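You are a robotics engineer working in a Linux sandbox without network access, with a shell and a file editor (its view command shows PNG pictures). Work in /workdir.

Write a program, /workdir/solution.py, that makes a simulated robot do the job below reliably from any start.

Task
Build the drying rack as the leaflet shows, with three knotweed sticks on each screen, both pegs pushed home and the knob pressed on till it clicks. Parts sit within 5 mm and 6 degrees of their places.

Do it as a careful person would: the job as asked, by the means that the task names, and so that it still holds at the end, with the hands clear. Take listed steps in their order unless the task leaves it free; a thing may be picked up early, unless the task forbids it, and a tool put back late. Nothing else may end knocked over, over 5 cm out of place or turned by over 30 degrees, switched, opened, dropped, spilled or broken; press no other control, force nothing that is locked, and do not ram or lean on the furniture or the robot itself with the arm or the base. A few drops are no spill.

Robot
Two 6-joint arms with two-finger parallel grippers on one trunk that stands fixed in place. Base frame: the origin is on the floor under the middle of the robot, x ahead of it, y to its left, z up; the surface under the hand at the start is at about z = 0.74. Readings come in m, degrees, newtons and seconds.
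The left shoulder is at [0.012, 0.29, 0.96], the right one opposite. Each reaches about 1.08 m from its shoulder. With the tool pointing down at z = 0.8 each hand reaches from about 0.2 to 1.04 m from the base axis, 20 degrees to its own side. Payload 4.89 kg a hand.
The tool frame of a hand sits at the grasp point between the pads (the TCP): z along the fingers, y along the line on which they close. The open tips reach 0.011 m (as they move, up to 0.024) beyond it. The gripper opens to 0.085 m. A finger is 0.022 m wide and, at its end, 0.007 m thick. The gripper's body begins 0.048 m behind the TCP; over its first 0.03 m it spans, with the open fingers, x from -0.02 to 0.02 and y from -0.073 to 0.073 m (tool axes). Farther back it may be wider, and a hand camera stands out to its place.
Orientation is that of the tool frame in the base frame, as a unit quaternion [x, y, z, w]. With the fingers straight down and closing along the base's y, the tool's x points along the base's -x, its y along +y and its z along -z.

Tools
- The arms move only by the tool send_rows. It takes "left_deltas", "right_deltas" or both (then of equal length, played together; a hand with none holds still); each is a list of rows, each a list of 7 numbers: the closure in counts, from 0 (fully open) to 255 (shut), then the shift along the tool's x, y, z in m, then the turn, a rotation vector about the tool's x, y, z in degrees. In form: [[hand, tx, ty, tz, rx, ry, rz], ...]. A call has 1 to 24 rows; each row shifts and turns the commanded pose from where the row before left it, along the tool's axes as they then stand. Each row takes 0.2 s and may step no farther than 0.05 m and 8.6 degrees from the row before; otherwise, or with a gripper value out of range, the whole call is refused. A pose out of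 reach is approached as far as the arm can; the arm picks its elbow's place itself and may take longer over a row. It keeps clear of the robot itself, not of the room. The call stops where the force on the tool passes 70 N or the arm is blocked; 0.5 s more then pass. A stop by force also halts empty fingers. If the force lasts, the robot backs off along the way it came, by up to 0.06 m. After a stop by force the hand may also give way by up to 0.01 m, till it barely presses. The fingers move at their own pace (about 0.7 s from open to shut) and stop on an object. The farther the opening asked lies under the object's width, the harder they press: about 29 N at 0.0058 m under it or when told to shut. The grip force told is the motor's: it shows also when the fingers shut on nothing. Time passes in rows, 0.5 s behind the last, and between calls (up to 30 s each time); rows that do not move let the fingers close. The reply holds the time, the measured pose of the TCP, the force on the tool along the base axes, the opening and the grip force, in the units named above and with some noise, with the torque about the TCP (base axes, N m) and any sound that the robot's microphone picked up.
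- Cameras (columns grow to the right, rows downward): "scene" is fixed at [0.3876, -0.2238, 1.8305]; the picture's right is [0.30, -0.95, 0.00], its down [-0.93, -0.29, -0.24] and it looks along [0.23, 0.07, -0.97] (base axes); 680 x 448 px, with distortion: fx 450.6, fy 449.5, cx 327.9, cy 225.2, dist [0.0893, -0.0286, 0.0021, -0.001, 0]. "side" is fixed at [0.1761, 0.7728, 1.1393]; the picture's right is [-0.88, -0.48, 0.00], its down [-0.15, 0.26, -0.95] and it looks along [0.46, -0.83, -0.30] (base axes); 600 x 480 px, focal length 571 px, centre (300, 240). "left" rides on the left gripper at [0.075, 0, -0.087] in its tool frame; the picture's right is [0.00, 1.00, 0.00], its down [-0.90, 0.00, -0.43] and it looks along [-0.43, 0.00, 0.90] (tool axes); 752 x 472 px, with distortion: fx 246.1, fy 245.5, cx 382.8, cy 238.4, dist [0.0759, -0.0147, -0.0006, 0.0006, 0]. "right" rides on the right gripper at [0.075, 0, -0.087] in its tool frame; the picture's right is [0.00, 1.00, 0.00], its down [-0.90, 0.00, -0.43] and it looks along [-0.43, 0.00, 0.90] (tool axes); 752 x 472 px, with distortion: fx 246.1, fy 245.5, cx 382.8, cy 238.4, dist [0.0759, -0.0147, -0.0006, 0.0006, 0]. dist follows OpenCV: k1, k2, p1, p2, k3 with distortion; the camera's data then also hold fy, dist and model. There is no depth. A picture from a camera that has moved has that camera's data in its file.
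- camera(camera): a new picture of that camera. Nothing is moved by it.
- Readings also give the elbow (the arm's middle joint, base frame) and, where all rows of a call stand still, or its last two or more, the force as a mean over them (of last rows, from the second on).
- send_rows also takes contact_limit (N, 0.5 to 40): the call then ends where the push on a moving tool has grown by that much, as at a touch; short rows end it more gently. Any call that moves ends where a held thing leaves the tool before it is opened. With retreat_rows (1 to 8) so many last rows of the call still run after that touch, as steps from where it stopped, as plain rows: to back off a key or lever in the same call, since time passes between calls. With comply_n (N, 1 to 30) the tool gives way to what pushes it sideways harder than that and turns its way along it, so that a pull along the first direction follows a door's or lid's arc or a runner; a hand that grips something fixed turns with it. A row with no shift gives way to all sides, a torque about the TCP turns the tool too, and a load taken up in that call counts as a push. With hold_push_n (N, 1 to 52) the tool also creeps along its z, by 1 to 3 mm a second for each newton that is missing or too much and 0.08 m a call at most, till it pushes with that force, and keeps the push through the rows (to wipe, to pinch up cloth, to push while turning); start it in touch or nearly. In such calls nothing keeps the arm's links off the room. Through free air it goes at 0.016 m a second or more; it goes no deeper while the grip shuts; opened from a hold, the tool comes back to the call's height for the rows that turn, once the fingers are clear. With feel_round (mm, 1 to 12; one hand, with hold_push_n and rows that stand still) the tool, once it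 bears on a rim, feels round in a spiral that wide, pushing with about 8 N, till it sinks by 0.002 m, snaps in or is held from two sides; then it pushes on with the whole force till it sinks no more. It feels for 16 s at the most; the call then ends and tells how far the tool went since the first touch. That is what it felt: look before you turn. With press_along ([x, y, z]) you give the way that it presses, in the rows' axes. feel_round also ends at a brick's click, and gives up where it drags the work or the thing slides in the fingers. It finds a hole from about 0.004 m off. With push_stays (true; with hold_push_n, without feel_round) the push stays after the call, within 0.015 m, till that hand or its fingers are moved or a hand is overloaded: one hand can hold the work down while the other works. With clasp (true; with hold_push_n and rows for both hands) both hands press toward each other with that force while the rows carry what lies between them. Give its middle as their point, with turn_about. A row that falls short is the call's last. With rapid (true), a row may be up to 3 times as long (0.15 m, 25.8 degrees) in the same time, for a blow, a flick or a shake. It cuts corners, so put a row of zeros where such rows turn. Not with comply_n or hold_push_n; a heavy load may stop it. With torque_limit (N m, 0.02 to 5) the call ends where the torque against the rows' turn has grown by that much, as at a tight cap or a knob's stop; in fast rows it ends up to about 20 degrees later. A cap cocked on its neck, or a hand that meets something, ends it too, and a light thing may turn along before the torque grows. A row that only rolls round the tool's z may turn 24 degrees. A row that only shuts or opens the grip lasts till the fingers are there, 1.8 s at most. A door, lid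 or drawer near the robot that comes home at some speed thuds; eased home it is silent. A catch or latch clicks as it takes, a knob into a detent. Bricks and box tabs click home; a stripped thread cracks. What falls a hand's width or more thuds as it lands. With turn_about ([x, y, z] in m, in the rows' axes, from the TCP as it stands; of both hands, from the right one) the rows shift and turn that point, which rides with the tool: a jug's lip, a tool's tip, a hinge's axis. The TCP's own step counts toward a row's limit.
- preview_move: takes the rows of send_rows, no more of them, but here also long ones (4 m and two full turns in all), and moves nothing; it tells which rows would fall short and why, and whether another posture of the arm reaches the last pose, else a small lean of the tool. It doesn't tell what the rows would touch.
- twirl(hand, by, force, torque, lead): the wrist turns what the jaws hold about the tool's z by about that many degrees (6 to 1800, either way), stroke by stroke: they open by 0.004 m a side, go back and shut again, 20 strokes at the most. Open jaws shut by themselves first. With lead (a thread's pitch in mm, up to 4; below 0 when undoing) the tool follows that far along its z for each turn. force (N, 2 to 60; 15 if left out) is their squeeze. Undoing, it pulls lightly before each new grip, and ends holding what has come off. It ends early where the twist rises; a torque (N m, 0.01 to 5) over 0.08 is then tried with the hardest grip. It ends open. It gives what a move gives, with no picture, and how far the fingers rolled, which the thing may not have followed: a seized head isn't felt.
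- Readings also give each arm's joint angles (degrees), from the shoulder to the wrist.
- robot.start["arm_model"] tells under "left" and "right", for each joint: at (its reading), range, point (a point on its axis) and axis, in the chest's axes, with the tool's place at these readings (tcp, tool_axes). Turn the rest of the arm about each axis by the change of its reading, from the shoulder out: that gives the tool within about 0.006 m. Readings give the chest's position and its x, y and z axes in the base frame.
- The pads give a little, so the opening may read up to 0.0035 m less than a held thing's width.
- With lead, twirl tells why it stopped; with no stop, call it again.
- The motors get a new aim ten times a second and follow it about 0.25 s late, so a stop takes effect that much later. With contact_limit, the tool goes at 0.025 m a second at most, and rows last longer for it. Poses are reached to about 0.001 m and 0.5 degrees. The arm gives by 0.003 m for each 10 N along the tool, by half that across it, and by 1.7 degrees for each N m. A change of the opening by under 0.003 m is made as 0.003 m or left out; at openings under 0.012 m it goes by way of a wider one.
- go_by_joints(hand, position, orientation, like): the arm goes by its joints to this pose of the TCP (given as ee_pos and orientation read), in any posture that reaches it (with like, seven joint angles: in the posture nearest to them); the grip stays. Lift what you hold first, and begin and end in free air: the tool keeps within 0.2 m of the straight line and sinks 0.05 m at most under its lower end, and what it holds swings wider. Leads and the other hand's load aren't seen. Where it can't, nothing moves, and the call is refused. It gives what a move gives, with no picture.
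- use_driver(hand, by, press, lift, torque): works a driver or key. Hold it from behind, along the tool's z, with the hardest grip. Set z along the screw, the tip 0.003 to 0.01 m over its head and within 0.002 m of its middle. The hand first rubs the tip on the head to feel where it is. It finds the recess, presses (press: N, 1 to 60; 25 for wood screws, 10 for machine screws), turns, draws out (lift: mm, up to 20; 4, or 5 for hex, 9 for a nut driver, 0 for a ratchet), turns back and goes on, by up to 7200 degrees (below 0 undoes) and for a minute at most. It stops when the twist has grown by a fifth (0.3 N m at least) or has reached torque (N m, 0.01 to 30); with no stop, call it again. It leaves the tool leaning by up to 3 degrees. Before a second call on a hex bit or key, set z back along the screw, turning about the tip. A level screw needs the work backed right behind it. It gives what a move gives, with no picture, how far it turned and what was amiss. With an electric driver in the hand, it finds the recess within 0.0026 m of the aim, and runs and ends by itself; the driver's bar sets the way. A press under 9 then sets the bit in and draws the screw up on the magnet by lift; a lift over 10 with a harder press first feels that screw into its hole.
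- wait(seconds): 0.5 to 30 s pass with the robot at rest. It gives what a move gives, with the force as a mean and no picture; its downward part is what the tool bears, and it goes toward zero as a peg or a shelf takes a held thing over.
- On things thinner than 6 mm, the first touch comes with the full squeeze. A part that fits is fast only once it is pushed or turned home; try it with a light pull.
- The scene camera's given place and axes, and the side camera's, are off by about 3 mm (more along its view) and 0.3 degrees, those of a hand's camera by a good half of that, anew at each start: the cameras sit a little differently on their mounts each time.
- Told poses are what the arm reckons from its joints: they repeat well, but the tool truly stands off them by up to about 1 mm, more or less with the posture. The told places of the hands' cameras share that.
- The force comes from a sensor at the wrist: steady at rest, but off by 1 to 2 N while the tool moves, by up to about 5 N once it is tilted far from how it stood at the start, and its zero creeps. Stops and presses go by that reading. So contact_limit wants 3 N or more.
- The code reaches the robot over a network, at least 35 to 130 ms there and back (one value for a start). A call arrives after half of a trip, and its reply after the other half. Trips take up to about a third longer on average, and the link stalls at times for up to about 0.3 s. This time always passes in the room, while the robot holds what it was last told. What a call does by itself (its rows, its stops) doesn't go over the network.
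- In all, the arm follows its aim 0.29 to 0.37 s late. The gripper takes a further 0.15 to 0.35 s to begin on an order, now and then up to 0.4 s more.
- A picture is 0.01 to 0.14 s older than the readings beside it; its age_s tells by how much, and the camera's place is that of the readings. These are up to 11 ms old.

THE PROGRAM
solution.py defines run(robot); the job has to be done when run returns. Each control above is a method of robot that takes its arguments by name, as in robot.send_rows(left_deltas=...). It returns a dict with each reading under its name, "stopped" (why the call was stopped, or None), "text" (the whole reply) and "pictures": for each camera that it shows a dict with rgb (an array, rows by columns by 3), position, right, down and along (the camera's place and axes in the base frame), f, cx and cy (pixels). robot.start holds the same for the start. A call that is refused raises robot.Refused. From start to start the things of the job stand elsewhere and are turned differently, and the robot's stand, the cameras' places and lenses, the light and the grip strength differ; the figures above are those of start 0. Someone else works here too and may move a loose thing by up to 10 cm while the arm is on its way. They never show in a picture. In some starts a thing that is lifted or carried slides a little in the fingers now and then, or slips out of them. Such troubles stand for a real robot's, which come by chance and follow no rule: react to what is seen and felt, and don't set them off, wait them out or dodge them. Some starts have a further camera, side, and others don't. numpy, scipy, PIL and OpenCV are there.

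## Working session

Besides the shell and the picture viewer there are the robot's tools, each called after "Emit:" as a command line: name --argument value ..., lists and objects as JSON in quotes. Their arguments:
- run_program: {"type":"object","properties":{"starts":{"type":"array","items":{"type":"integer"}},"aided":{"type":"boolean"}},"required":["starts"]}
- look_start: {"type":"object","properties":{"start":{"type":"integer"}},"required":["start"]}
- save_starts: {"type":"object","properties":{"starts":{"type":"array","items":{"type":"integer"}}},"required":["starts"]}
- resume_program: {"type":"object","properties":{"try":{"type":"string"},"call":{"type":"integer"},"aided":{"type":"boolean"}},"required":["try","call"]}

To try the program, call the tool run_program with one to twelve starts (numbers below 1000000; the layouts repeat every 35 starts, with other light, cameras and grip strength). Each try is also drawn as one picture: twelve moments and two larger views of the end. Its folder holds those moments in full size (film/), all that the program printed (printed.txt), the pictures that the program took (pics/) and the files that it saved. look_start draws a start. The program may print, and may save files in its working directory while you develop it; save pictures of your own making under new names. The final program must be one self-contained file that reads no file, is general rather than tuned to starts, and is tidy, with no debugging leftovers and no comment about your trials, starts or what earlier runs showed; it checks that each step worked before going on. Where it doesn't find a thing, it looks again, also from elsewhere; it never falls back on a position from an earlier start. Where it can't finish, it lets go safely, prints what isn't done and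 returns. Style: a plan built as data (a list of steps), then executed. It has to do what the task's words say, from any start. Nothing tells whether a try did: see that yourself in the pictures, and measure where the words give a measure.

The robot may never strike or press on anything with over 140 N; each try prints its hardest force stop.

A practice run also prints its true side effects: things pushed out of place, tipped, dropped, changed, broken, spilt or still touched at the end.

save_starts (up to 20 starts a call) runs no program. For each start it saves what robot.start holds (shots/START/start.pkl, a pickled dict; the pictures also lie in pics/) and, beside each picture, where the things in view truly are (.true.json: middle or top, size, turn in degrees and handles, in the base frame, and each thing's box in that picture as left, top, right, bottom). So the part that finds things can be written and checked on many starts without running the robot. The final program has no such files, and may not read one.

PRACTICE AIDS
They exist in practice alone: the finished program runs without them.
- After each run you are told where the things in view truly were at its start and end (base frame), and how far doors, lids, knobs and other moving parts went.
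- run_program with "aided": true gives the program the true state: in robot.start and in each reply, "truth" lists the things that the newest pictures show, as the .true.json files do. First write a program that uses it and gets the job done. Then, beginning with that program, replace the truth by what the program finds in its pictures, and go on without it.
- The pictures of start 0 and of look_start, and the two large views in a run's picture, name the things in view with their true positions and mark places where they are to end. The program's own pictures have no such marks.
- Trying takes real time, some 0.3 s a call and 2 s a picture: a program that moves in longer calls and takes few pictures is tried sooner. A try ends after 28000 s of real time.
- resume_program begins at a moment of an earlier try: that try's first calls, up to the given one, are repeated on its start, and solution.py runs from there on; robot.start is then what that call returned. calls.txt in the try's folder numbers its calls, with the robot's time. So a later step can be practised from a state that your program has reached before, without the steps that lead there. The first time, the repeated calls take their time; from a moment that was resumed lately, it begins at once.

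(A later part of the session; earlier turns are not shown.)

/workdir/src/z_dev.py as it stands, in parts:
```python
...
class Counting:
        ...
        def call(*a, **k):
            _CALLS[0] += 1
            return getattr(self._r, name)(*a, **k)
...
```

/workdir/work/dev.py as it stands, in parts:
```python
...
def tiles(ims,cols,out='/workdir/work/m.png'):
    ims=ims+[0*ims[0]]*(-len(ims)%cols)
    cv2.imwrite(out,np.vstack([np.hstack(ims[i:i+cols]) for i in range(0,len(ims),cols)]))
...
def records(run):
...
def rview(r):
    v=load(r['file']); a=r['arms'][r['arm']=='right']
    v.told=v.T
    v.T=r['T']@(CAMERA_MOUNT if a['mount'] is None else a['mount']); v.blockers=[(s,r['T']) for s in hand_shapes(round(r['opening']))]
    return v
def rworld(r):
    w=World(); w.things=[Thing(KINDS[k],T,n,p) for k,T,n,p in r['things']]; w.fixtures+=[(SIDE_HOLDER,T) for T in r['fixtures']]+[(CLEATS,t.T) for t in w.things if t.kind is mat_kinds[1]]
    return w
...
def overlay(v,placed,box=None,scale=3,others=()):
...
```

```bash
cd /workdir; cat work/lg.sh; cat work/dev.py; ls runs/029_start215 | head -30; cat runs/029_start215/printed.txt; grep -n "STEP\|SETBACK\|DROP\|found\|choice\|relay" runs/029_start215/log.txt | tail -60 | cut -c1-200
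```

```text
#!/bin/bash
# compact log: lg.sh RUN [pattern]
grep -E "${2:-STEP|choice|seated|INSEAT|check|STOP|TEXT|SETBACK|END|Error|Traceback}" /workdir/runs/$1/log.txt | cut -c1-${3:-170}
import sys,json,glob,time,pickle,os
for _f in sorted(glob.glob('/workdir/src/*.py')): exec(compile(open(_f).read(),_f,'exec'))
np.set_printoptions(precision=3,suppress=True,linewidth=170)
def load(f,opening=85):
    f=f.replace('.png','').replace('.json','')
    d=json.load(open(f+'.json')); d['rgb']=cv2.imread(f+'.png')[:,:,::-1]; v=View(d); v.name=f
    if 'left' in f or 'right' in f: v.blockers=[(sh,v.T@inv(CAMERA_MOUNT)) for sh in hand_shapes(opening)]
    return v
def truth(s):
    T={}
    for c in ['scene','left','right','side']:
        try: d=json.load(open(f'/workdir/shots/{s}/pics/000_{c}.true.json'))
        except: continue
        for t in d['things']: T[(t['name'],tuple(t['centre']))]=t
    return list(T.values())
def img(v): return np.clip(255*(v.rgb/255)**0.8,0,255).astype(np.uint8)[:,:,::-1].copy()
def draw(shape,T,views,others=(),tile=400,pad=15,text=""):
    ims=[]
    for v in views:
        o=Outline(shape,T,v,others,3,saturation)
        if not len(o.local): continue
        lo=o.pixels.min(0)-pad; hi=o.pixels.max(0)+pad; s=tile/(hi-lo).max()
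        A=np.array([[s,0,-lo[0]*s],[0,s,-lo[1]*s]])
        im=cv2.warpAffine(img(v),A,(tile,tile),flags=cv2.INTER_CUBIC)
        for p,b in zip((o.pixels-lo)*s,o.bare): cv2.circle(im,(int(p[0]*8),int(p[1]*8)),7,(255,0,0) if b else (0,255,255),-1,cv2.LINE_AA,3)
        cv2.putText(im,text,(3,14),0,0.45,(0,0,255),1)
        ims.append(im)
    return ims
def tiles(ims,cols,out='/workdir/work/m.png'):
    ims=ims+[0*ims[0]]*(-len(ims)%cols)
    cv2.imwrite(out,np.vstack([np.hstack(ims[i:i+cols]) for i in range(0,len(ims),cols)]))
def survey(s): return [load(f) for f in sorted(glob.glob(f'/workdir/runs/007_start{s}/pics/*.png')) if 'scene' not in f and 'side' not in f and '000_' not in f]
def calib(V):
    for h in ('left','right'):
        W=[v for v in V if h in v.name]
        if W:
            m=calibrated_mount(W)
            for v in W: v.T=v.T@inv(CAMERA_MOUNT)@m
    return V
def records(run):
    out=[]
    with open(f'/workdir/runs/{run}/views.pkl','rb') as f:
        while True:
            try: out.append(pickle.load(f))
            except EOFError: break
    pics=sorted(p for p in glob.glob(f'/workdir/runs/{run}/pics/*.png') if '000_' not in p and ('left' in p or 'right' in p))
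    pics=pics[len(pics)-len(out):]
    for r,p in zip(out,pics):
        r['file']=p
    return {r['call']:r for r in out}
def rview(r):
    v=load(r['file']); a=r['arms'][r['arm']=='right']
    v.told=v.T
    v.T=r['T']@(CAMERA_MOUNT if a['mount'] is None else a['mount']); v.blockers=[(s,r['T']) for s in hand_shapes(round(r['opening']))]
    return v
def rworld(r):
    w=World(); w.things=[Thing(KINDS[k],T,n,p) for k,T,n,p in r['things']]; w.fixtures+=[(SIDE_HOLDER,T) for T in r['fixtures']]+[(CLEATS,t.T) for t in w.things if t.kind is mat_kinds[1]]
    return w
def show(T): return f"{(T[:3,3]*1000).round(1).tolist()} r{np.degrees(rotvec(T)).round(2).tolist()}"
def overlay(v,placed,box=None,scale=3,others=()):
    im=img(v)
    if box is None: box=(0,0,*v.size)
    x0,y0,x1,y1=box
    im=cv2.resize(im[y0:y1,x0:x1],None,fx=scale,fy=scale,interpolation=cv2.INTER_CUBIC)
    for k,(s,T) in enumerate(placed):
        o=Outline(s,T,v,[*others,*placed[:k],*placed[k+1:]],3,saturation)
        for p,b in zip((o.pixels+0.5-(x0,y0))*scale-0.5,o.bare): cv2.circle(im,(int(p[0]*8),int(p[1]*8)),7,(255,0,0) if b else (0,255,255),-1,cv2.LINE_AA,3)
    return im
class FakeRobot:
    Refused=KeyError
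    def __init__(s,start): s.start=start
def job_at(path):
    st=pickle.load(open(path,'rb')); job=Job(FakeRobot(st['start'])); set_state(job,st); DEV['job']=job; return job
def stepn(name): return next(s for s in PLAN if s.name.startswith(name))
def layout_views(s):
    if s<12: return calib(survey(s))
    run=glob.glob(f'/workdir/runs/0[12][90]_start{s}')[0].split('/')[-1]
    arms=pickle.load(open(f'/workdir/work/lay/{s}.pkl','rb'))['arms']; V=[]
    for r in records(run).values():
        r['arms']=arms; V.append(rview(r))
    return V
calls.txt
film
film.png
log.txt
pics
printed.txt
solution.py
state_0.pkl
state_107.pkl
state_127.pkl
state_146.pkl
state_167.pkl
state_187.pkl
state_211.pkl
state_233.pkl
state_252.pkl
state_26.pkl
state_270.pkl
state_282.pkl
state_333.pkl
state_355.pkl
state_373.pkl
state_392.pkl
state_412.pkl
state_428.pkl
state_45.pkl
state_482.pkl
state_492.pkl
state_498.pkl
state_535.pkl
fit the second side: the side has slipped out of the fingers
fit the top screen: the screen has slipped out of the fingers
fit the first peg: the peg has slipped out of the fingers
fit the second peg: no peg can be taken and set in
fit the second peg: no peg can be taken and set in
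fit the second peg: no peg can be taken and set in
fit the second peg: no peg can be taken and set in
fit the second peg: no peg can be taken and set in
fit the second peg: no peg can be taken and set in
fit the second peg: no peg can be taken and set in
fit the second peg: no peg can be taken and set in
fit the second peg: no peg can be taken and set in
fit the second peg: no peg can be taken and set in
Not done: fit the second peg; push home the second peg; fit the knob; press on the knob
1626:[768] choice left wanted 1.4 rank 8 0 0 spin 0 opening 28 seat 0
1627:[768] choice left wanted 1.4 rank 1 180 10 spin 0 opening 28 seat 0
1628:[768] choice left wanted 1.4 rank 1 180 10 spin 0 opening 28 seat 0
1629:[768] choice left wanted 1.4 rank 1 180 10 spin 0 opening 28 seat 0
1630:[768] choice left wanted 1.4 rank 1 180 10 spin 0 opening 28 seat 0
1631:[768] choice left wanted 1.4 rank 1 180 10 spin 0 opening 28 seat 0
1632:[768] choice left wanted 1.4 rank 1 180 10 spin 0 opening 28 seat 0
1633:[768] choice left wanted 1.4 rank 1 180 10 spin 0 opening 28 seat 0
1634:[768] choice left wanted 1.4 rank 8 0 0 spin 0 opening 28 seat 0
1635:[768] choice left wanted 1.4 rank 1 180 10 spin 0 opening 28 seat 0
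1636:[768] choice left wanted 1.4 rank 1 180 10 spin 0 opening 28 seat 0
1637:[768] choice left wanted 1.4 rank 1 180 10 spin 0 opening 28 seat 0
1638:[768] choice left wanted 1.4 rank 1 180 10 spin 0 opening 28 seat 0
1639:[768] choice left wanted 1.4 rank 1 180 10 spin 0 opening 28 seat 0
1640:[768] choice left wanted 1.4 rank 1 180 10 spin 0 opening 28 seat 0
1641:[768] choice right wanted 1.4 rank 20 180 10 spin 0 opening 28 seat 0
1642:[768] choice right wanted 1.4 rank 20 180 10 spin 0 opening 28 seat 0
1643:[768] choice right wanted 1.4 rank 0 180 10 spin 0 opening 28 seat 0
1644:[768] choice right wanted 1.4 rank 0 180 10 spin 0 opening 28 seat 0
1645:[768] choice right wanted 1.4 rank 0 180 10 spin 0 opening 28 seat 0
1646:[768] choice right wanted 1.4 rank 0 180 10 spin 0 opening 28 seat 0
1647:[768] choice right wanted 1.4 rank 0 180 10 spin 0 opening 28 seat 0
1648:[768] choice right wanted 1.4 rank 0 180 10 spin 0 opening 28 seat 0
1649:[768] relay peg None
1650:[768] SETBACK fit the second peg no peg can be taken and set in
1651:[768] STEP fit the second peg cpu 930 real 2996
1688:[802] choice left wanted 1.4 rank 1 180 10 spin 0 opening 28 seat 0
1689:[802] choice left wanted 1.4 rank 8 0 0 spin 0 opening 28 seat 0
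1690:[802] choice left wanted 1.4 rank 1 180 10 spin 0 opening 28 seat 0
1691:[802] choice left wanted 1.4 rank 1 180 10 spin 0 opening 28 seat 0
1692:[802] choice left wanted 1.4 rank 1 180 10 spin 0 opening 28 seat 0
1693:[802] choice left wanted 1.4 rank 1 180 10 spin 0 opening 28 seat 0
1694:[802] choice left wanted 1.4 rank 1 180 10 spin 0 opening 28 seat 0
1695:[802] choice left wanted 1.4 rank 1 180 10 spin 0 opening 28 seat 0
1696:[802] choice left wanted 1.4 rank 1 180 10 spin 0 opening 28 seat 0
1697:[802] choice left wanted 1.4 rank 8 0 0 spin 0 opening 28 seat 0
1698:[802] choice left wanted 1.4 rank 1 180 10 spin 0 opening 28 seat 0
1699:[802] choice left wanted 1.4 rank 1 180 10 spin 0 opening 28 seat 0
1700:[802] choice left wanted 1.4 rank 1 180 10 spin 0 opening 28 seat 0
1701:[802] choice left wanted 1.4 rank 1 180 10 spin 0 opening 28 seat 0
1702:[802] choice left wanted 1.4 rank 1 180 10 spin 0 opening 28 seat 0
1703:[802] choice left wanted 1.4 rank 1 180 10 spin 0 opening 28 seat 0
1704:[802] choice left wanted 1.4 rank 1 180 10 spin 0 opening 28 seat 0
1705:[802] choice left wanted 1.4 rank 8 0 0 spin 0 opening 28 seat 0
1706:[802] choice left wanted 1.4 rank 1 180 10 spin 0 opening 28 seat 0
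1707:[802] choice left wanted 1.4 rank 1 180 10 spin 0 opening 28 seat 0
1708:[802] choice left wanted 1.4 rank 1 180 10 spin 0 opening 28 seat 0
1709:[802] choice left wanted 1.4 rank 1 180 10 spin 0 opening 28 seat 0
1710:[802] choice left wanted 1.4 rank 1 180 10 spin 0 opening 28 seat 0
1711:[802] choice left wanted 1.4 rank 1 180 10 spin 0 opening 28 seat 0
1712:[802] choice right wanted 1.4 rank 20 180 10 spin 0 opening 28 seat 0
1713:[802] choice right wanted 1.4 rank 20 180 10 spin 0 opening 28 seat 0
1714:[802] choice right wanted 1.4 rank 0 180 10 spin 0 opening 28 seat 0
1715:[802] choice right wanted 1.4 rank 0 180 10 spin 0 opening 28 seat 0
1716:[802] choice right wanted 1.4 rank 0 180 10 spin 0 opening 28 seat 0
1717:[802] choice right wanted 1.4 rank 0 180 10 spin 0 opening 28 seat 0
1718:[802] choice right wanted 1.4 rank 0 180 10 spin 0 opening 28 seat 0
1719:[802] choice right wanted 1.4 rank 0 180 10 spin 0 opening 28 seat 0
1720:[802] relay peg None
1721:[802] SETBACK fit the second peg no peg can be taken and set in
```

```bash
cd /workdir; cat runs/029_start222/printed.txt; grep -n "STEP\|SETBACK\|DROP\|found\|choice\|relay" runs/029_start222/log.txt | tail -50 | cut -c1-200; cat work/v1.py
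```

```text
fit the middle screen: the screen has slipped out of the fingers
fit the rail: the rail has slipped out of the fingers
fit the first peg: the peg has slipped out of the fingers
fit the first peg: the peg was not gripped
fit the second peg: the peg was not gripped
fit the second peg: the fingers have no room at the peg
fit the second peg: no peg can be taken and set in
fit the second peg: no peg can be taken and set in
fit the second peg: no peg can be taken and set in
fit the second peg: no peg can be taken and set in
fit the second peg: no peg can be taken and set in
fit the second peg: no peg can be taken and set in
fit the second peg: no peg can be taken and set in
fit the second peg: no peg can be taken and set in
Not done: fit the second peg; push home the second peg; fit the knob; press on the knob
1516:[731] choice left wanted 1.4 rank 16 0 28 spin 0 opening 28 seat 0
1517:[731] choice left wanted 1.4 rank 16 0 28 spin 0 opening 28 seat 0
1518:[731] choice left wanted 1.4 rank 16 0 28 spin 0 opening 28 seat 0
1519:[731] choice left wanted 1.4 rank 16 0 28 spin 0 opening 28 seat 0
1520:[731] choice left wanted 1.4 rank 16 0 28 spin 0 opening 28 seat 0
1521:[731] choice left wanted 1.4 rank 16 0 28 spin 0 opening 28 seat 0
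1522:[731] choice left wanted 1.4 rank 16 0 28 spin 0 opening 28 seat 0
1523:[731] choice right wanted 1.4 rank 0 180 10 spin 0 opening 28 seat 0
1524:[731] choice right wanted 1.4 rank 0 180 10 spin 0 opening 28 seat 0
1525:[731] choice right wanted 1.4 rank 0 180 10 spin 0 opening 28 seat 0
1526:[731] choice right wanted 1.4 rank 0 180 10 spin 0 opening 28 seat 0
1527:[731] choice right wanted 1.4 rank 0 180 10 spin 0 opening 28 seat 0
1528:[731] choice right wanted 1.4 rank 0 180 10 spin 0 opening 28 seat 0
1529:[731] choice right wanted 1.4 rank 0 180 10 spin 0 opening 28 seat 0
1530:[731] choice right wanted 1.4 rank 0 180 10 spin 0 opening 28 seat 0
1531:[731] relay peg None
1532:[731] SETBACK fit the second peg no peg can be taken and set in
1533:[731] STEP fit the second peg cpu 537 real 2529
1568:[760] choice left wanted 1.4 rank 16 0 28 spin 0 opening 28 seat 0
1569:[760] choice left wanted 1.4 rank 16 0 28 spin 0 opening 28 seat 0
1570:[760] choice left wanted 1.4 rank 16 0 28 spin 0 opening 28 seat 0
1571:[760] choice left wanted 1.4 rank 16 0 28 spin 0 opening 28 seat 0
1572:[760] choice left wanted 1.4 rank 16 0 28 spin 0 opening 28 seat 0
1573:[760] choice left wanted 1.4 rank 16 0 28 spin 0 opening 28 seat 0
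1574:[760] choice left wanted 1.4 rank 16 0 28 spin 0 opening 28 seat 0
1575:[760] choice right wanted 1.4 rank 0 180 10 spin 0 opening 28 seat 0
1576:[760] choice right wanted 1.4 rank 0 180 10 spin 0 opening 28 seat 0
1577:[760] choice right wanted 1.4 rank 0 180 10 spin 0 opening 28 seat 0
1578:[760] choice right wanted 1.4 rank 0 180 10 spin 0 opening 28 seat 0
1579:[760] choice right wanted 1.4 rank 0 180 10 spin 0 opening 28 seat 0
1580:[760] choice right wanted 1.4 rank 0 180 10 spin 0 opening 28 seat 0
1581:[760] choice right wanted 1.4 rank 0 180 10 spin 0 opening 28 seat 0
1582:[760] choice right wanted 1.4 rank 0 180 10 spin 0 opening 28 seat 0
1583:[760] choice left wanted 1.4 rank 16 0 28 spin 0 opening 28 seat 0
1584:[760] choice left wanted 1.4 rank 16 0 28 spin 0 opening 28 seat 0
1585:[760] choice left wanted 1.4 rank 16 0 28 spin 0 opening 28 seat 0
1586:[760] choice left wanted 1.4 rank 16 0 28 spin 0 opening 28 seat 0
1587:[760] choice left wanted 1.4 rank 16 0 28 spin 0 opening 28 seat 0
1588:[760] choice left wanted 1.4 rank 16 0 28 spin 0 opening 28 seat 0
1589:[760] choice left wanted 1.4 rank 16 0 28 spin 0 opening 28 seat 0
1590:[760] choice right wanted 1.4 rank 0 180 10 spin 0 opening 28 seat 0
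1591:[760] choice right wanted 1.4 rank 0 180 10 spin 0 opening 28 seat 0
1592:[760] choice right wanted 1.4 rank 0 180 10 spin 0 opening 28 seat 0
1593:[760] choice right wanted 1.4 rank 0 180 10 spin 0 opening 28 seat 0
1594:[760] choice right wanted 1.4 rank 0 180 10 spin 0 opening 28 seat 0
1595:[760] choice right wanted 1.4 rank 0 180 10 spin 0 opening 28 seat 0
1596:[760] choice right wanted 1.4 rank 0 180 10 spin 0 opening 28 seat 0
1597:[760] choice right wanted 1.4 rank 0 180 10 spin 0 opening 28 seat 0
1598:[760] relay peg None
1599:[760] SETBACK fit the second peg no peg can be taken and set in
exec(open('/workdir/work/dev.py').read())
# v1.py RUN scale "(box)" calls...: overlay all things
A=records(sys.argv[1]); bx=eval(sys.argv[2]); sc=480/(bx[2]-bx[0])
ims=[]
for c in sys.argv[3:]:
    raw=c.endswith('r'); r=A[int(c.rstrip('r'))]; v=rview(r); w=rworld(r)
    im=overlay(v,[] if raw else [t.placed for t in w.things if not t.kind.shape.plain],bx,sc); cv2.putText(im,c,(3,20),0,0.7,(0,0,255),2); ims.append(im)
tiles(ims,min(3,len(ims)))
```

```bash
cd /workdir; for s in 215 222; do echo == $s; grep -n "STEP\|SETBACK\|DROP\|found\|refit peg\|settled\|pic" runs/029_start$s/log.txt | awk '/STEP fit the first peg/{f=1} f' | head -90 | cut -c1-170; done; ls runs/029_start215/state* | tr '\n' ' '
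```

```text
== 215
913:[412] STEP fit the first peg cpu 171 real 1221
917:[416]   pic r told-tool [-0.59, 0.12, 0.38] 0.18
918:[416] refit peg e0.60 c0.92 n126 at [507.5, 359.8, 753.8] h67.2 d[-1.4, 0.6, 0.6] r[-1.1, 0.6, 1.6]
919:[416] refit peg e0.60 c0.92 n126 at [507.5, 359.7, 754.0] h67.3 d[-1.4, 0.5, 0.7] r[-1.5, 0.8, 1.6]
920:[416] refit peg e0.24 c0.54 n156 at [508.9, 370.6, 753.3] h-114.4 d[0.1, 11.4, 0.1] r[-0.3, 0.1, 180.0]
921:[416] settled e0.00 c0.00 n0 at [507.8, 360.4, 752.9] h67.3 d[0.3, 0.6, -0.9] r[1.2, -0.5, 0.1]
926:[421]   pic r told-tool [-0.89, -0.12, 1.13] 0.06
927:[421] refit peg e0.63 c0.52 n66 at [508.1, 360.7, 801.8] h67.3 d[0.2, 0.2, -0.1] r[0.0, -0.0, -0.1]
928:[421] refit peg e0.63 c0.52 n66 at [508.1, 360.8, 801.7] h67.3 d[0.2, 0.3, -0.1] r[0.1, -0.0, -0.1]
929:[421] refit peg e0.63 c0.52 n66 at [508.1, 360.8, 801.7] h67.3 d[0.2, 0.3, -0.1] r[0.1, -0.0, -0.1]
933:[425]   pic r told-tool [-0.47, 0.31, 0.58] 0.13
934:[425] refit peg e0.49 c0.46 n68 at [681.6, 44.3, 941.1] h-92.5 d[0.1, 1.0, -1.1] r[0.2, -0.0, 0.0]
935:[425] refit peg e0.51 c0.46 n68 at [681.6, 43.5, 940.1] h-92.5 d[0.1, 0.1, -2.1] r[0.1, 0.0, 0.0]
936:[425] refit peg e0.51 c0.46 n68 at [681.6, 43.2, 939.8] h-92.5 d[0.1, -0.1, -2.4] r[-0.0, 0.0, 0.0]
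940:[426] DROP fit the first peg near 0.57 [682.0, 43.0, 959.0] thud
942:[427] SETBACK fit the first peg the peg has slipped out of the fingers
944:[428] STEP fit the first peg cpu 172 real 1254
949:[435]   pic l told-tool [-0.52, 0.16, -0.7] 0.16
951:[438]   pic l told-tool [-0.6, 0.26, -0.76] 0.15
953:[441]   pic l told-tool [-0.7, 0.09, -0.69] 0.19
958:[448]   pic r told-tool [-0.72, 0.05, 0.9] 0.17
960:[451]   pic r told-tool [-0.44, 0.1, 0.44] 0.1
962:[454]   pic r told-tool [-0.86, 0.36, 0.79] 0.07
964:[457]   pic r told-tool [-0.53, 0.27, 0.96] 0.18
966:[460]   pic r told-tool [-0.71, 0.06, 0.47] 0.18
971:[460] settled e0.00 c0.00 n0 at [554.1, 262.0, 765.3] h107.6 d[-0.0, -0.0, -0.1] r[-0.8, -0.1, 0.0]
972:[460] refit peg e0.61 c0.89 n437 at [488.5, 291.1, 752.2] h-149.1 d[-1.0, -0.1, -0.8] r[0.0, 1.2, 0.1]
973:[460] refit peg e0.61 c0.89 n437 at [488.4, 291.1, 752.2] h-148.8 d[-1.1, -0.1, -0.8] r[0.1, 1.7, 0.4]
974:[460] refit peg e0.36 c0.61 n379 at [480.2, 287.1, 752.6] h21.5 d[-9.3, -4.0, -0.4] r[2.8, 1.4, 170.7]
975:[460] settled e0.00 c0.00 n0 at [488.6, 291.0, 752.5] h-149.4 d[0.1, -0.1, 0.3] r[-0.1, -1.1, -0.4]
976:[460] found peg e0.61 c0.83 n308 at [690.6, 61.6, 749.5] h-109.9
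982:[467]   pic l told-tool [-0.47, -0.02, -0.28] 0.22
983:[467] refit peg e0.70 c0.92 n128 at [488.8, 290.0, 752.6] h-149.0 d[0.2, -0.9, 0.1] r[0.1, -1.4, 0.4]
984:[467] refit peg e0.70 c0.92 n126 at [489.0, 290.1, 752.7] h-149.0 d[0.4, -0.8, 0.2] r[0.3, -1.8, 0.5]
985:[467] refit peg e0.29 c0.57 n156 at [483.8, 289.7, 751.1] h32.5 d[-4.8, -1.3, -1.4] r[1.1, -1.8, -178.1]
986:[467] settled e0.00 c0.00 n0 at [488.7, 290.0, 752.9] h-149.1 d[-0.1, 0.0, 0.3] r[-0.1, 1.1, -0.0]
991:[472]   pic l told-tool [-0.31, 0.05, 0.05] 0.19
992:[472] refit peg e0.79 c0.80 n84 at [488.1, 289.9, 802.8] h-149.1 d[0.2, -0.1, -0.0] r[0.4, -0.8, 0.0]
993:[472] refit peg e0.78 c0.80 n82 at [488.2, 289.9, 802.9] h-149.1 d[0.3, -0.0, 0.1] r[0.4, -0.8, 0.0]
994:[472] refit peg e0.79 c0.79 n83 at [488.3, 290.0, 803.0] h-149.1 d[0.4, 0.0, 0.2] r[0.5, -0.9, 0.0]
997:[475]   pic l told-tool [-0.52, -0.39, -0.52] 0.35
998:[475] refit peg e0.52 c0.53 n88 at [682.4, 44.6, 940.9] h-91.8 d[-0.3, 1.3, -1.4] r[0.3, 0.1, 0.1]
999:[475] refit peg e0.53 c0.53 n88 at [682.3, 43.4, 939.5] h-91.8 d[-0.3, 0.1, -2.8] r[0.1, 0.1, 0.1]
1000:[475] refit peg e0.53 c0.53 n88 at [682.3, 43.1, 939.1] h-91.8 d[-0.4, -0.2, -3.1] r[0.1, 0.1, 0.1]
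1005:[477]   pic l told-tool [-0.51, 0.32, -0.58] 0.18
1006:[477] refit peg e0.51 c0.55 n71 at [682.8, 28.8, 931.3] h-92.6 d[-0.1, -0.1, -0.1] r[-0.2, 0.0, 0.1]
1007:[477] refit peg e0.52 c0.55 n73 at [682.7, 28.1, 931.0] h-92.6 d[-0.1, -0.7, -0.4] r[-1.6, 0.1, 0.1]
1008:[477] refit peg e0.52 c0.55 n73 at [682.7, 28.0, 931.0] h-92.6 d[-0.1, -0.9, -0.4] r[-1.9, 0.1, 0.1]
1017:[482]   pic l told-tool [-0.35, 0.15, -0.4] 0.21
1020:[482] refit peg e0.56 c0.98 n101 at [682.3, 21.6, 929.1] h-92.9 d[0.5, 3.5, -0.3] r[-1.2, -0.4, -0.2]
1021:[482] refit peg e0.55 c0.97 n105 at [682.3, 22.4, 930.2] h-92.6 d[0.6, 4.3, 0.8] r[-0.8, -0.3, 0.1]
1023:[482] STEP push home the first peg cpu 188 real 1377
1026:[486]   pic l told-tool [-0.54, -0.06, -0.51] 0.18
1035:[492]   pic l told-tool [-0.68, -0.04, -0.59] 0.21
1041:[492] STEP fit the second peg cpu 189 real 1408
1046:[498]   pic l told-tool [-0.84, -0.01, -0.7] 0.17
1047:[498] refit peg e0.66 c0.94 n157 at [691.8, 61.0, 750.0] h-110.1 d[1.2, -0.6, 0.5] r[0.0, -0.9, -0.5]
1048:[498] refit peg e0.66 c0.94 n157 at [692.1, 61.0, 749.7] h-109.9 d[1.5, -0.5, 0.3] r[0.2, -1.7, -0.5]
1049:[498] refit peg e0.25 c0.46 n178 at [687.7, 49.6, 750.1] h66.7 d[-2.9, -12.0, 0.6] r[-0.1, -1.8, 176.4]
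1050:[498] settled e0.00 c0.00 n0 at [692.4, 61.0, 749.2] h-110.5 d[0.6, -0.0, -0.8] r[-0.5, 0.9, -0.2]
1084:[498] SETBACK fit the second peg no peg can be taken and set in
1085:[498] STEP fit the second peg cpu 274 real 1522
1091:[505]   pic l told-tool [-0.73, 0.38, -0.76] 0.2
1093:[508]   pic l told-tool [-0.42, -0.05, -0.87] 0.13
1095:[511]   pic l told-tool [-0.73, -0.03, -0.32] 0.15
1098:[516]   pic r told-tool [-0.55, -0.33, 0.82] 0.17
1100:[519]   pic r told-tool [-0.59, -0.16, 0.49] 0.18
1102:[522]   pic r told-tool [-0.86, 0.29, 0.85] 0.15
1104:[525]   pic r told-tool [-0.54, 0.12, 0.93] 0.02
1106:[528]   pic r told-tool [-0.49, -0.21, 0.04] 0.15
1111:[528] settled e0.00 c0.00 n0 at [553.4, 261.7, 765.0] h108.4 d[-0.1, -0.0, 0.5] r[-0.3, 0.1, 0.1]
1112:[528] refit peg e0.67 c0.88 n203 at [690.5, 61.6, 748.7] h-108.9 d[-1.9, 0.6, -0.4] r[1.0, -1.6, 1.3]
1113:[528] refit peg e0.70 c0.88 n219 at [690.6, 61.9, 748.5] h-109.0 d[-1.8, 0.9, -0.6] r[2.7, -3.3, 0.9]
1114:[528] refit peg e0.44 c0.61 n169 at [687.5, 50.3, 749.9] h67.9 d[-4.9, -10.7, 0.7] r[0.0, -0.3, 178.4]
1115:[528] settled e0.00 c0.00 n0 at [690.3, 61.6, 749.2] h-108.5 d[-0.4, -0.3, 0.6] r[-2.3, 3.7, 1.4]
1120:[535]   pic l told-tool [-0.31, 0.12, -0.56] 0.16
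1121:[535] refit peg e0.68 c0.91 n169 at [690.4, 61.3, 749.6] h-108.7 d[0.1, -0.3, 0.4] r[1.2, -1.4, -0.5]
1122:[535] refit peg e0.68 c0.91 n169 at [690.5, 61.5, 749.7] h-108.9 d[0.2, -0.1, 0.5] r[1.9, -2.1, -0.8]
1123:[535] refit peg e0.36 c0.52 n133 at [688.3, 50.8, 749.0] h71.7 d[-1.9, -10.9, -0.2] r[2.6, -0.9, 179.7]
1124:[535] settled e0.00 c0.00 n0 at [690.2, 61.1, 749.2] h-108.4 d[-0.2, -0.3, -0.4] r[-1.6, 0.4, 0.2]
1158:[535] SETBACK fit the second peg no peg can be taken and set in
1159:[535] STEP fit the second peg cpu 362 real 1714
1161:[538]   pic l told-tool [-0.27, 0.12, -0.27] 0.17
1163:[541]   pic l told-tool [-0.24, 0.21, -0.6] 0.14
1165:[544]   pic l told-tool [-0.67, -0.06, -0.45] 0.23
1169:[550]   pic r told-tool [-0.49, -0.15, 0.87] 0.16
1171:[553]   pic r told-tool [-0.42, -0.05, 1.06] 0.23
1173:[556]   pic r told-tool [-0.38, 0.27, 0.97] 0.26
1175:[559]   pic r told-tool [-0.1, 0.04, 0.93] 0.17
1177:[562]   pic r told-tool [-0.19, -0.16, 1.24] 0.24
== 222
889:[416] STEP fit the first peg cpu 163 real 1277
895:[423]   pic l told-tool [-0.27, 0.08, -0.72] 0.16
896:[423] refit peg e0.74 c0.91 n128 at [635.9, 339.0, 752.5] h-1.7 d[0.3, -0.6, -0.4] r[0.1, -0.9, 2.7]
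897:[423] refit peg e0.74 c0.91 n128 at [636.0, 339.0, 752.5] h-1.6 d[0.3, -0.6, -0.5] r[0.1, -1.1, 2.8]
898:[423] refit peg e0.25 c0.56 n152 at [645.9, 340.9, 752.8] h178.3 d[10.2, 1.3, -0.1] r[0.1, -0.6, -177.4]
899:[423] settled e0.00 c0.00 n0 at [635.5, 339.0, 752.9] h-1.6 d[-0.4, 0.0, 0.3] r[-0.1, 0.8, 0.1]
904:[428]   pic l told-tool [-0.69, 0.54, -0.37] 0.09
905:[428] refit peg e0.81 c0.50 n64 at [635.9, 339.4, 803.1] h-1.8 d[0.7, 0.2, -0.1] r[0.0, -0.0, 0.1]
906:[428] refit peg e0.81 c0.50 n64 at [635.9, 339.4, 803.0] h-1.8 d[0.7, 0.2, -0.1] r[0.0, -0.0, 0.1]
907:[428] refit peg e0.81 c0.50 n64 at [636.0, 339.4, 803.0] h-1.8 d[0.8, 0.2, -0.2] r[0.0, -0.2, 0.1]
910:[431]   pic l told-tool [-0.19, 0.45, -0.55] 0.24
911:[431] refit peg e0.53 c0.50 n64 at [808.7, 39.1, 943.0] h-85.9 d[-0.1, -0.0, -0.1] r[-0.0, -0.0, -0.1]
912:[431] refit peg e0.54 c0.50 n64 at [808.7, 38.7, 942.5] h-85.9 d[-0.1, -0.4, -0.5] r[-0.7, -0.0, -0.1]
913:[431] refit peg e0.54 c0.50 n64 at [808.7, 38.6, 942.4] h-85.9 d[-0.1, -0.5, -0.6] r[-0.7, -0.0, -0.1]
917:[432] DROP fit the first peg near 0.6 [809.0, 41.0, 959.0] thud
919:[433] SETBACK fit the first peg the peg has slipped out of the fingers
921:[434] STEP fit the first peg cpu 164 real 1314
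924:[438]   pic l told-tool [-0.33, 0.34, -0.68] 0.1
926:[441]   pic l told-tool [-0.5, 0.47, -0.8] 0.09
928:[444]   pic l told-tool [-0.36, 0.01, -0.68] 0.11
933:[451]   pic r told-tool [-0.51, 0.64, 0.73] 0.1
935:[454]   pic r told-tool [-0.74, 0.31, 1.22] 0.09
937:[457]   pic r told-tool [-0.6, 0.42, 0.8] 0.06
939:[460]   pic r told-tool [-0.55, 0.62, 1.01] 0.11
941:[463]   pic r told-tool [-0.15, 0.52, 0.36] 0.1
946:[463] settled e0.00 c0.00 n0 at [581.0, 433.8, 755.3] h143.5 d[0.1, -0.5, 0.9] r[-0.1, -0.2, -0.2]
947:[463] refit peg e0.61 c0.84 n480 at [673.4, 287.6, 751.8] h142.5 d[-0.1, -0.2, -1.2] r[-0.6, 1.4, 0.1]
948:[463] refit peg e0.61 c0.84 n479 at [673.4, 287.6, 751.8] h142.4 d[-0.2, -0.2, -1.2] r[-1.2, 2.2, -0.0]
949:[463] refit peg e0.32 c0.60 n474 at [666.7, 292.7, 757.1] h-42.0 d[-6.9, 4.9, 4.2] r[-0.3, 0.4, 175.6]
950:[463] settled e0.00 c0.00 n0 at [673.5, 287.5, 752.5] h142.8 d[0.1, -0.1, 0.7] r[0.7, -1.4, 0.2]
951:[463] found peg e0.52 c0.85 n500 at [778.6, 87.0, 753.0] h-61.5
958:[471]   pic l told-tool [-0.78, 0.38, -0.61] 0.16
959:[471] refit peg e0.51 c0.85 n128 at [778.6, 87.4, 754.8] h-62.2 d[-0.0, 0.4, 1.8] r[-1.8, -0.1, -0.8]
960:[471] refit peg e0.52 c0.86 n128 at [778.7, 86.9, 753.8] h-62.0 d[0.1, -0.2, 0.8] r[-4.4, -1.3, -0.6]
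961:[471] refit peg e0.31 c0.58 n153 at [785.6, 83.5, 751.3] h110.7 d[7.0, -3.5, -1.7] r[-0.9, -1.9, 172.1]
962:[471] settled e0.00 c0.00 n0 at [779.5, 86.3, 752.9] h-62.3 d[0.9, -1.2, -1.8] r[1.7, 0.2, -0.1]
967:[475] SETBACK fit the first peg the peg was not gripped
969:[476] STEP fit the first peg cpu 172 real 1398
973:[480]   pic l told-tool [-0.17, 0.9, -0.63] 0.16
974:[480] refit peg e0.69 c0.91 n126 at [673.3, 287.4, 752.6] h141.8 d[-0.1, -0.1, 0.1] r[0.6, 0.6, -1.0]
975:[480] refit peg e0.68 c0.91 n126 at [673.4, 287.6, 752.5] h141.9 d[-0.1, 0.0, -0.0] r[1.1, 0.5, -0.9]
976:[480] refit peg e0.27 c0.59 n156 at [666.9, 295.6, 751.6] h-36.1 d[-6.5, 8.1, -0.9] r[-0.7, -0.8, -178.9]
977:[480] settled e0.00 c0.00 n0 at [673.7, 287.2, 752.9] h141.9 d[0.3, -0.2, 0.3] r[-0.5, -0.6, 0.1]
982:[485]   pic l told-tool [-0.49, 0.53, -0.29] 0.17
983:[485] refit peg e0.80 c0.67 n64 at [673.0, 287.8, 801.9] h141.9 d[-0.2, 0.2, -0.5] r[-0.1, -0.2, -0.0]
984:[485] refit peg e0.80 c0.67 n64 at [672.9, 287.9, 801.8] h141.9 d[-0.4, 0.3, -0.6] r[-0.1, -0.2, -0.0]
985:[485] refit peg e0.80 c0.67 n64 at [672.8, 287.9, 801.7] h141.9 d[-0.4, 0.4, -0.6] r[-0.1, -0.2, -0.0]
989:[489]   pic l told-tool [-0.88, 0.77, -0.71] 0.14
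990:[489] refit peg e0.55 c0.52 n64 at [807.7, 37.6, 942.1] h-86.1 d[-0.0, -0.0, -0.0] r[-0.1, -0.0, -0.0]
991:[489] refit peg e0.55 c0.52 n64 at [807.7, 37.4, 941.9] h-86.1 d[-0.0, -0.3, -0.3] r[-0.2, -0.0, -0.0]
992:[489] refit peg e0.55 c0.52 n64 at [807.7, 37.4, 941.9] h-86.1 d[-0.0, -0.3, -0.3] r[-0.2, -0.0, -0.0]
997:[491]   pic l told-tool [-0.4, 0.91, -0.45] 0.16
998:[491] refit peg e0.47 c0.55 n45 at [809.2, 23.7, 929.9] h-85.9 d[0.0, -0.1, 0.1] r[-0.1, -0.0, 0.0]
999:[491] refit peg e0.49 c0.54 n47 at [809.2, 23.6, 930.2] h-85.9 d[0.0, -0.1, 0.4] r[-1.4, -0.1, 0.0]
1000:[491] refit peg e0.49 c0.54 n47 at [809.2, 23.6, 930.3] h-85.9 d[0.0, -0.1, 0.5] r[-1.9, -0.1, 0.0]
1009:[496]   pic l told-tool [-0.54, 0.82, -0.64] 0.18
1012:[496] refit peg e0.51 c0.91 n93 at [810.6, 14.8, 929.3] h-87.9 d[0.2, 0.2, -0.1] r[1.0, -0.7, -2.0]
1013:[496] refit peg e0.51 c0.92 n93 at [810.6, 14.6, 928.9] h-88.0 d[0.3, 0.0, -0.5] r[1.2, -0.8, -2.1]
1015:[496] STEP push home the first peg cpu 175 real 1452
1018:[500]   pic l told-tool [-0.19, 0.61, -0.52] 0.19
1027:[506]   pic l told-tool [-0.64, 0.31, -0.06] 0.1
1033:[506] STEP fit the second peg cpu 176 real 1490
1041:[515]   pic r told-tool [-0.47, 0.28, 0.82] 0.18
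1042:[515] refit peg e0.51 c0.87 n130 at [783.4, 83.7, 755.5] h-54.4 d[3.9, -2.6, 2.5] r[-0.9, -2.6, 8.0]
1043:[515] refit peg e0.47 c0.88 n170 at [784.5, 82.3, 753.0] h-54.0 d[5.0, -4.0, 0.1] r[-2.9, -6.9, 8.6]
1044:[515] refit peg e0.29 c0.51 n155 at [788.9, 74.1, 753.4] h111.4 d[9.4, -12.2, 0.4] r[-2.1, -1.5, 173.7]
1045:[515] settled e0.00 c0.00 n0 at [783.3, 81.7, 752.9] h-52.0 d[-1.2, -0.5, -0.1] r[2.3, 7.1, 1.8]
1047:[518]   pic r told-tool [-0.49, 0.28, 1.04] 0.21
1048:[518] refit peg e0.52 c0.85 n260 at [783.2, 81.5, 752.9] h-51.1 d[-0.1, -0.2, -0.1] r[-2.9, -1.3, 0.9]
1049:[518] refit peg e0.53 c0.85 n261 at [783.5, 81.0, 751.9] h-50.9 d[0.2, -0.7, -1.0] r[-4.4, -2.3, 1.1]
1050:[518] refit peg e0.33 c0.54 n288 at [791.9, 76.3, 752.8] h120.5 d[8.6, -5.4, -0.1] r[0.5, -0.2, 172.6]
1051:[518] settled e0.00 c0.00 n0 at [783.4, 81.5, 752.9] h-51.4 d[0.2, -0.1, 0.1] r[2.8, 1.3, -0.3]
1056:[522] SETBACK fit the second peg the peg was not gripped
1058:[523] STEP fit the second peg cpu 178 real 1540
1062:[527]   pic r told-tool [-0.47, 0.45, 0.93] 0.19
1063:[527] refit peg e0.53 c0.90 n133 at [785.7, 82.2, 753.7] h-44.3 d[2.4, 0.7, 0.8] r[-0.9, -3.4, 7.1]
1064:[527] refit peg e0.50 c0.89 n172 at [786.3, 81.8, 752.5] h-44.3 d[3.0, 0.4, -0.4] r[-2.7, -6.4, 7.2]
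1065:[527] refit peg e0.32 c0.55 n156 at [794.9, 76.1, 751.9] h131.3 d[11.5, -5.3, -1.0] r[-1.1, -0.8, -177.4]
1067:[527] settled e0.00 c0.00 n0 at [787.5, 83.0, 755.5] h-50.8 d[0.0, -0.0, -0.0] r[0.0, -0.0, 0.0]
1068:[527] SETBACK fit the second peg the fingers have no room at the peg
1069:[527] STEP fit the second peg cpu 179 real 1547
1075:[535]   pic l told-tool [-0.16, 0.86, -0.9] 0.08
1076:[535] refit peg e0.69 c0.91 n163 at [787.7, 82.3, 755.1] h-51.5 d[0.2, -0.7, -0.4] r[0.7, -0.3, -0.7]
1077:[535] refit peg e0.69 c0.91 n163 at [787.8, 82.4, 755.2] h-51.7 d[0.3, -0.7, -0.2] r[1.7, -0.5, -0.9]
1078:[535] refit peg e0.20 c0.49 n155 at [790.5, 79.5, 754.6] h130.0 d[3.0, -3.5, -0.9] r[0.2, 0.2, -179.2]
1080:[535] settled e0.00 c0.00 n0 at [787.8, 82.5, 755.5] h-51.5 d[0.1, 0.1, 0.4] r[-0.7, 0.2, 0.0]
1112:[535] SETBACK fit the second peg no peg can be taken and set in
1113:[535] STEP fit the second peg cpu 230 real 1631
1116:[539]   pic l told-tool [-0.26, 0.34, -0.45] 0.11
1118:[542]   pic l told-tool [0.08, 0.47, -1.2] 0.12
runs/029_start215/state_0.pkl runs/029_start215/state_107.pkl runs/029_start215/state_127.pkl runs/029_start215/state_146.pkl runs/029_start215/state_167.pkl runs/029_start215/state_187.pkl runs/029_start215/state_211.pkl runs/029_start215/state_233.pkl runs/029_start215/state_252.pkl runs/029_start215/state_26.pkl runs/029_start215/state_270.pkl runs/029_start215/state_282.pkl runs/029_start215/state_333.pkl runs/029_start215/state_355.pkl runs/029_start215/state_373.pkl runs/029_start215/state_392.pkl runs/029_start215/state_412.pkl runs/029_start215/state_428.pkl runs/029_start215/state_45.pkl runs/029_start215/state_482.pkl runs/029_start215/state_492.pkl runs/029_start215/state_498.pkl runs/029_start215/state_535.pkl runs/029_start215/state_55.pkl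 runs/029_start215/state_568.pkl runs/029_start215/state_602.pkl runs/029_start215/state_635.pkl runs/029_start215/state_668.pkl runs/029_start215/state_702.pkl runs/029_start215/state_735.pkl runs/029_start215/state_768.pkl 
```

```bash
cd /workdir; cat > work/v2.py <<'E'
exec(open('/workdir/work/dev.py').read())
# v2.py RUN:call[r]:x0,y0,x1,y1 ...
ims=[]
for a in sys.argv[1:]:
    run,c,*bx=a.split(':'); A=records(run); bx=eval(bx[0]) if bx else (140,0,612,472); sc=480/(bx[2]-bx[0])
    raw=c.endswith('r'); r=A[int(c.rstrip('r'))]; v=rview(r); w=rworld(r)
    im=overlay(v,[] if raw else [t.placed for t in w.things if not t.kind.shape.plain],bx,sc); cv2.putText(im,a[4:],(3,20),0,0.6,(0,0,255),2); ims.append(cv2.resize(im,(480,480)))
tiles(ims,min(3,len(ims)))
E
python work/v2.py 029_start215:498r 029_start215:535r 029_start222:471r 029_start222:515r 029_start222:527r 029_start222:535r
```

```text
(no output)
```

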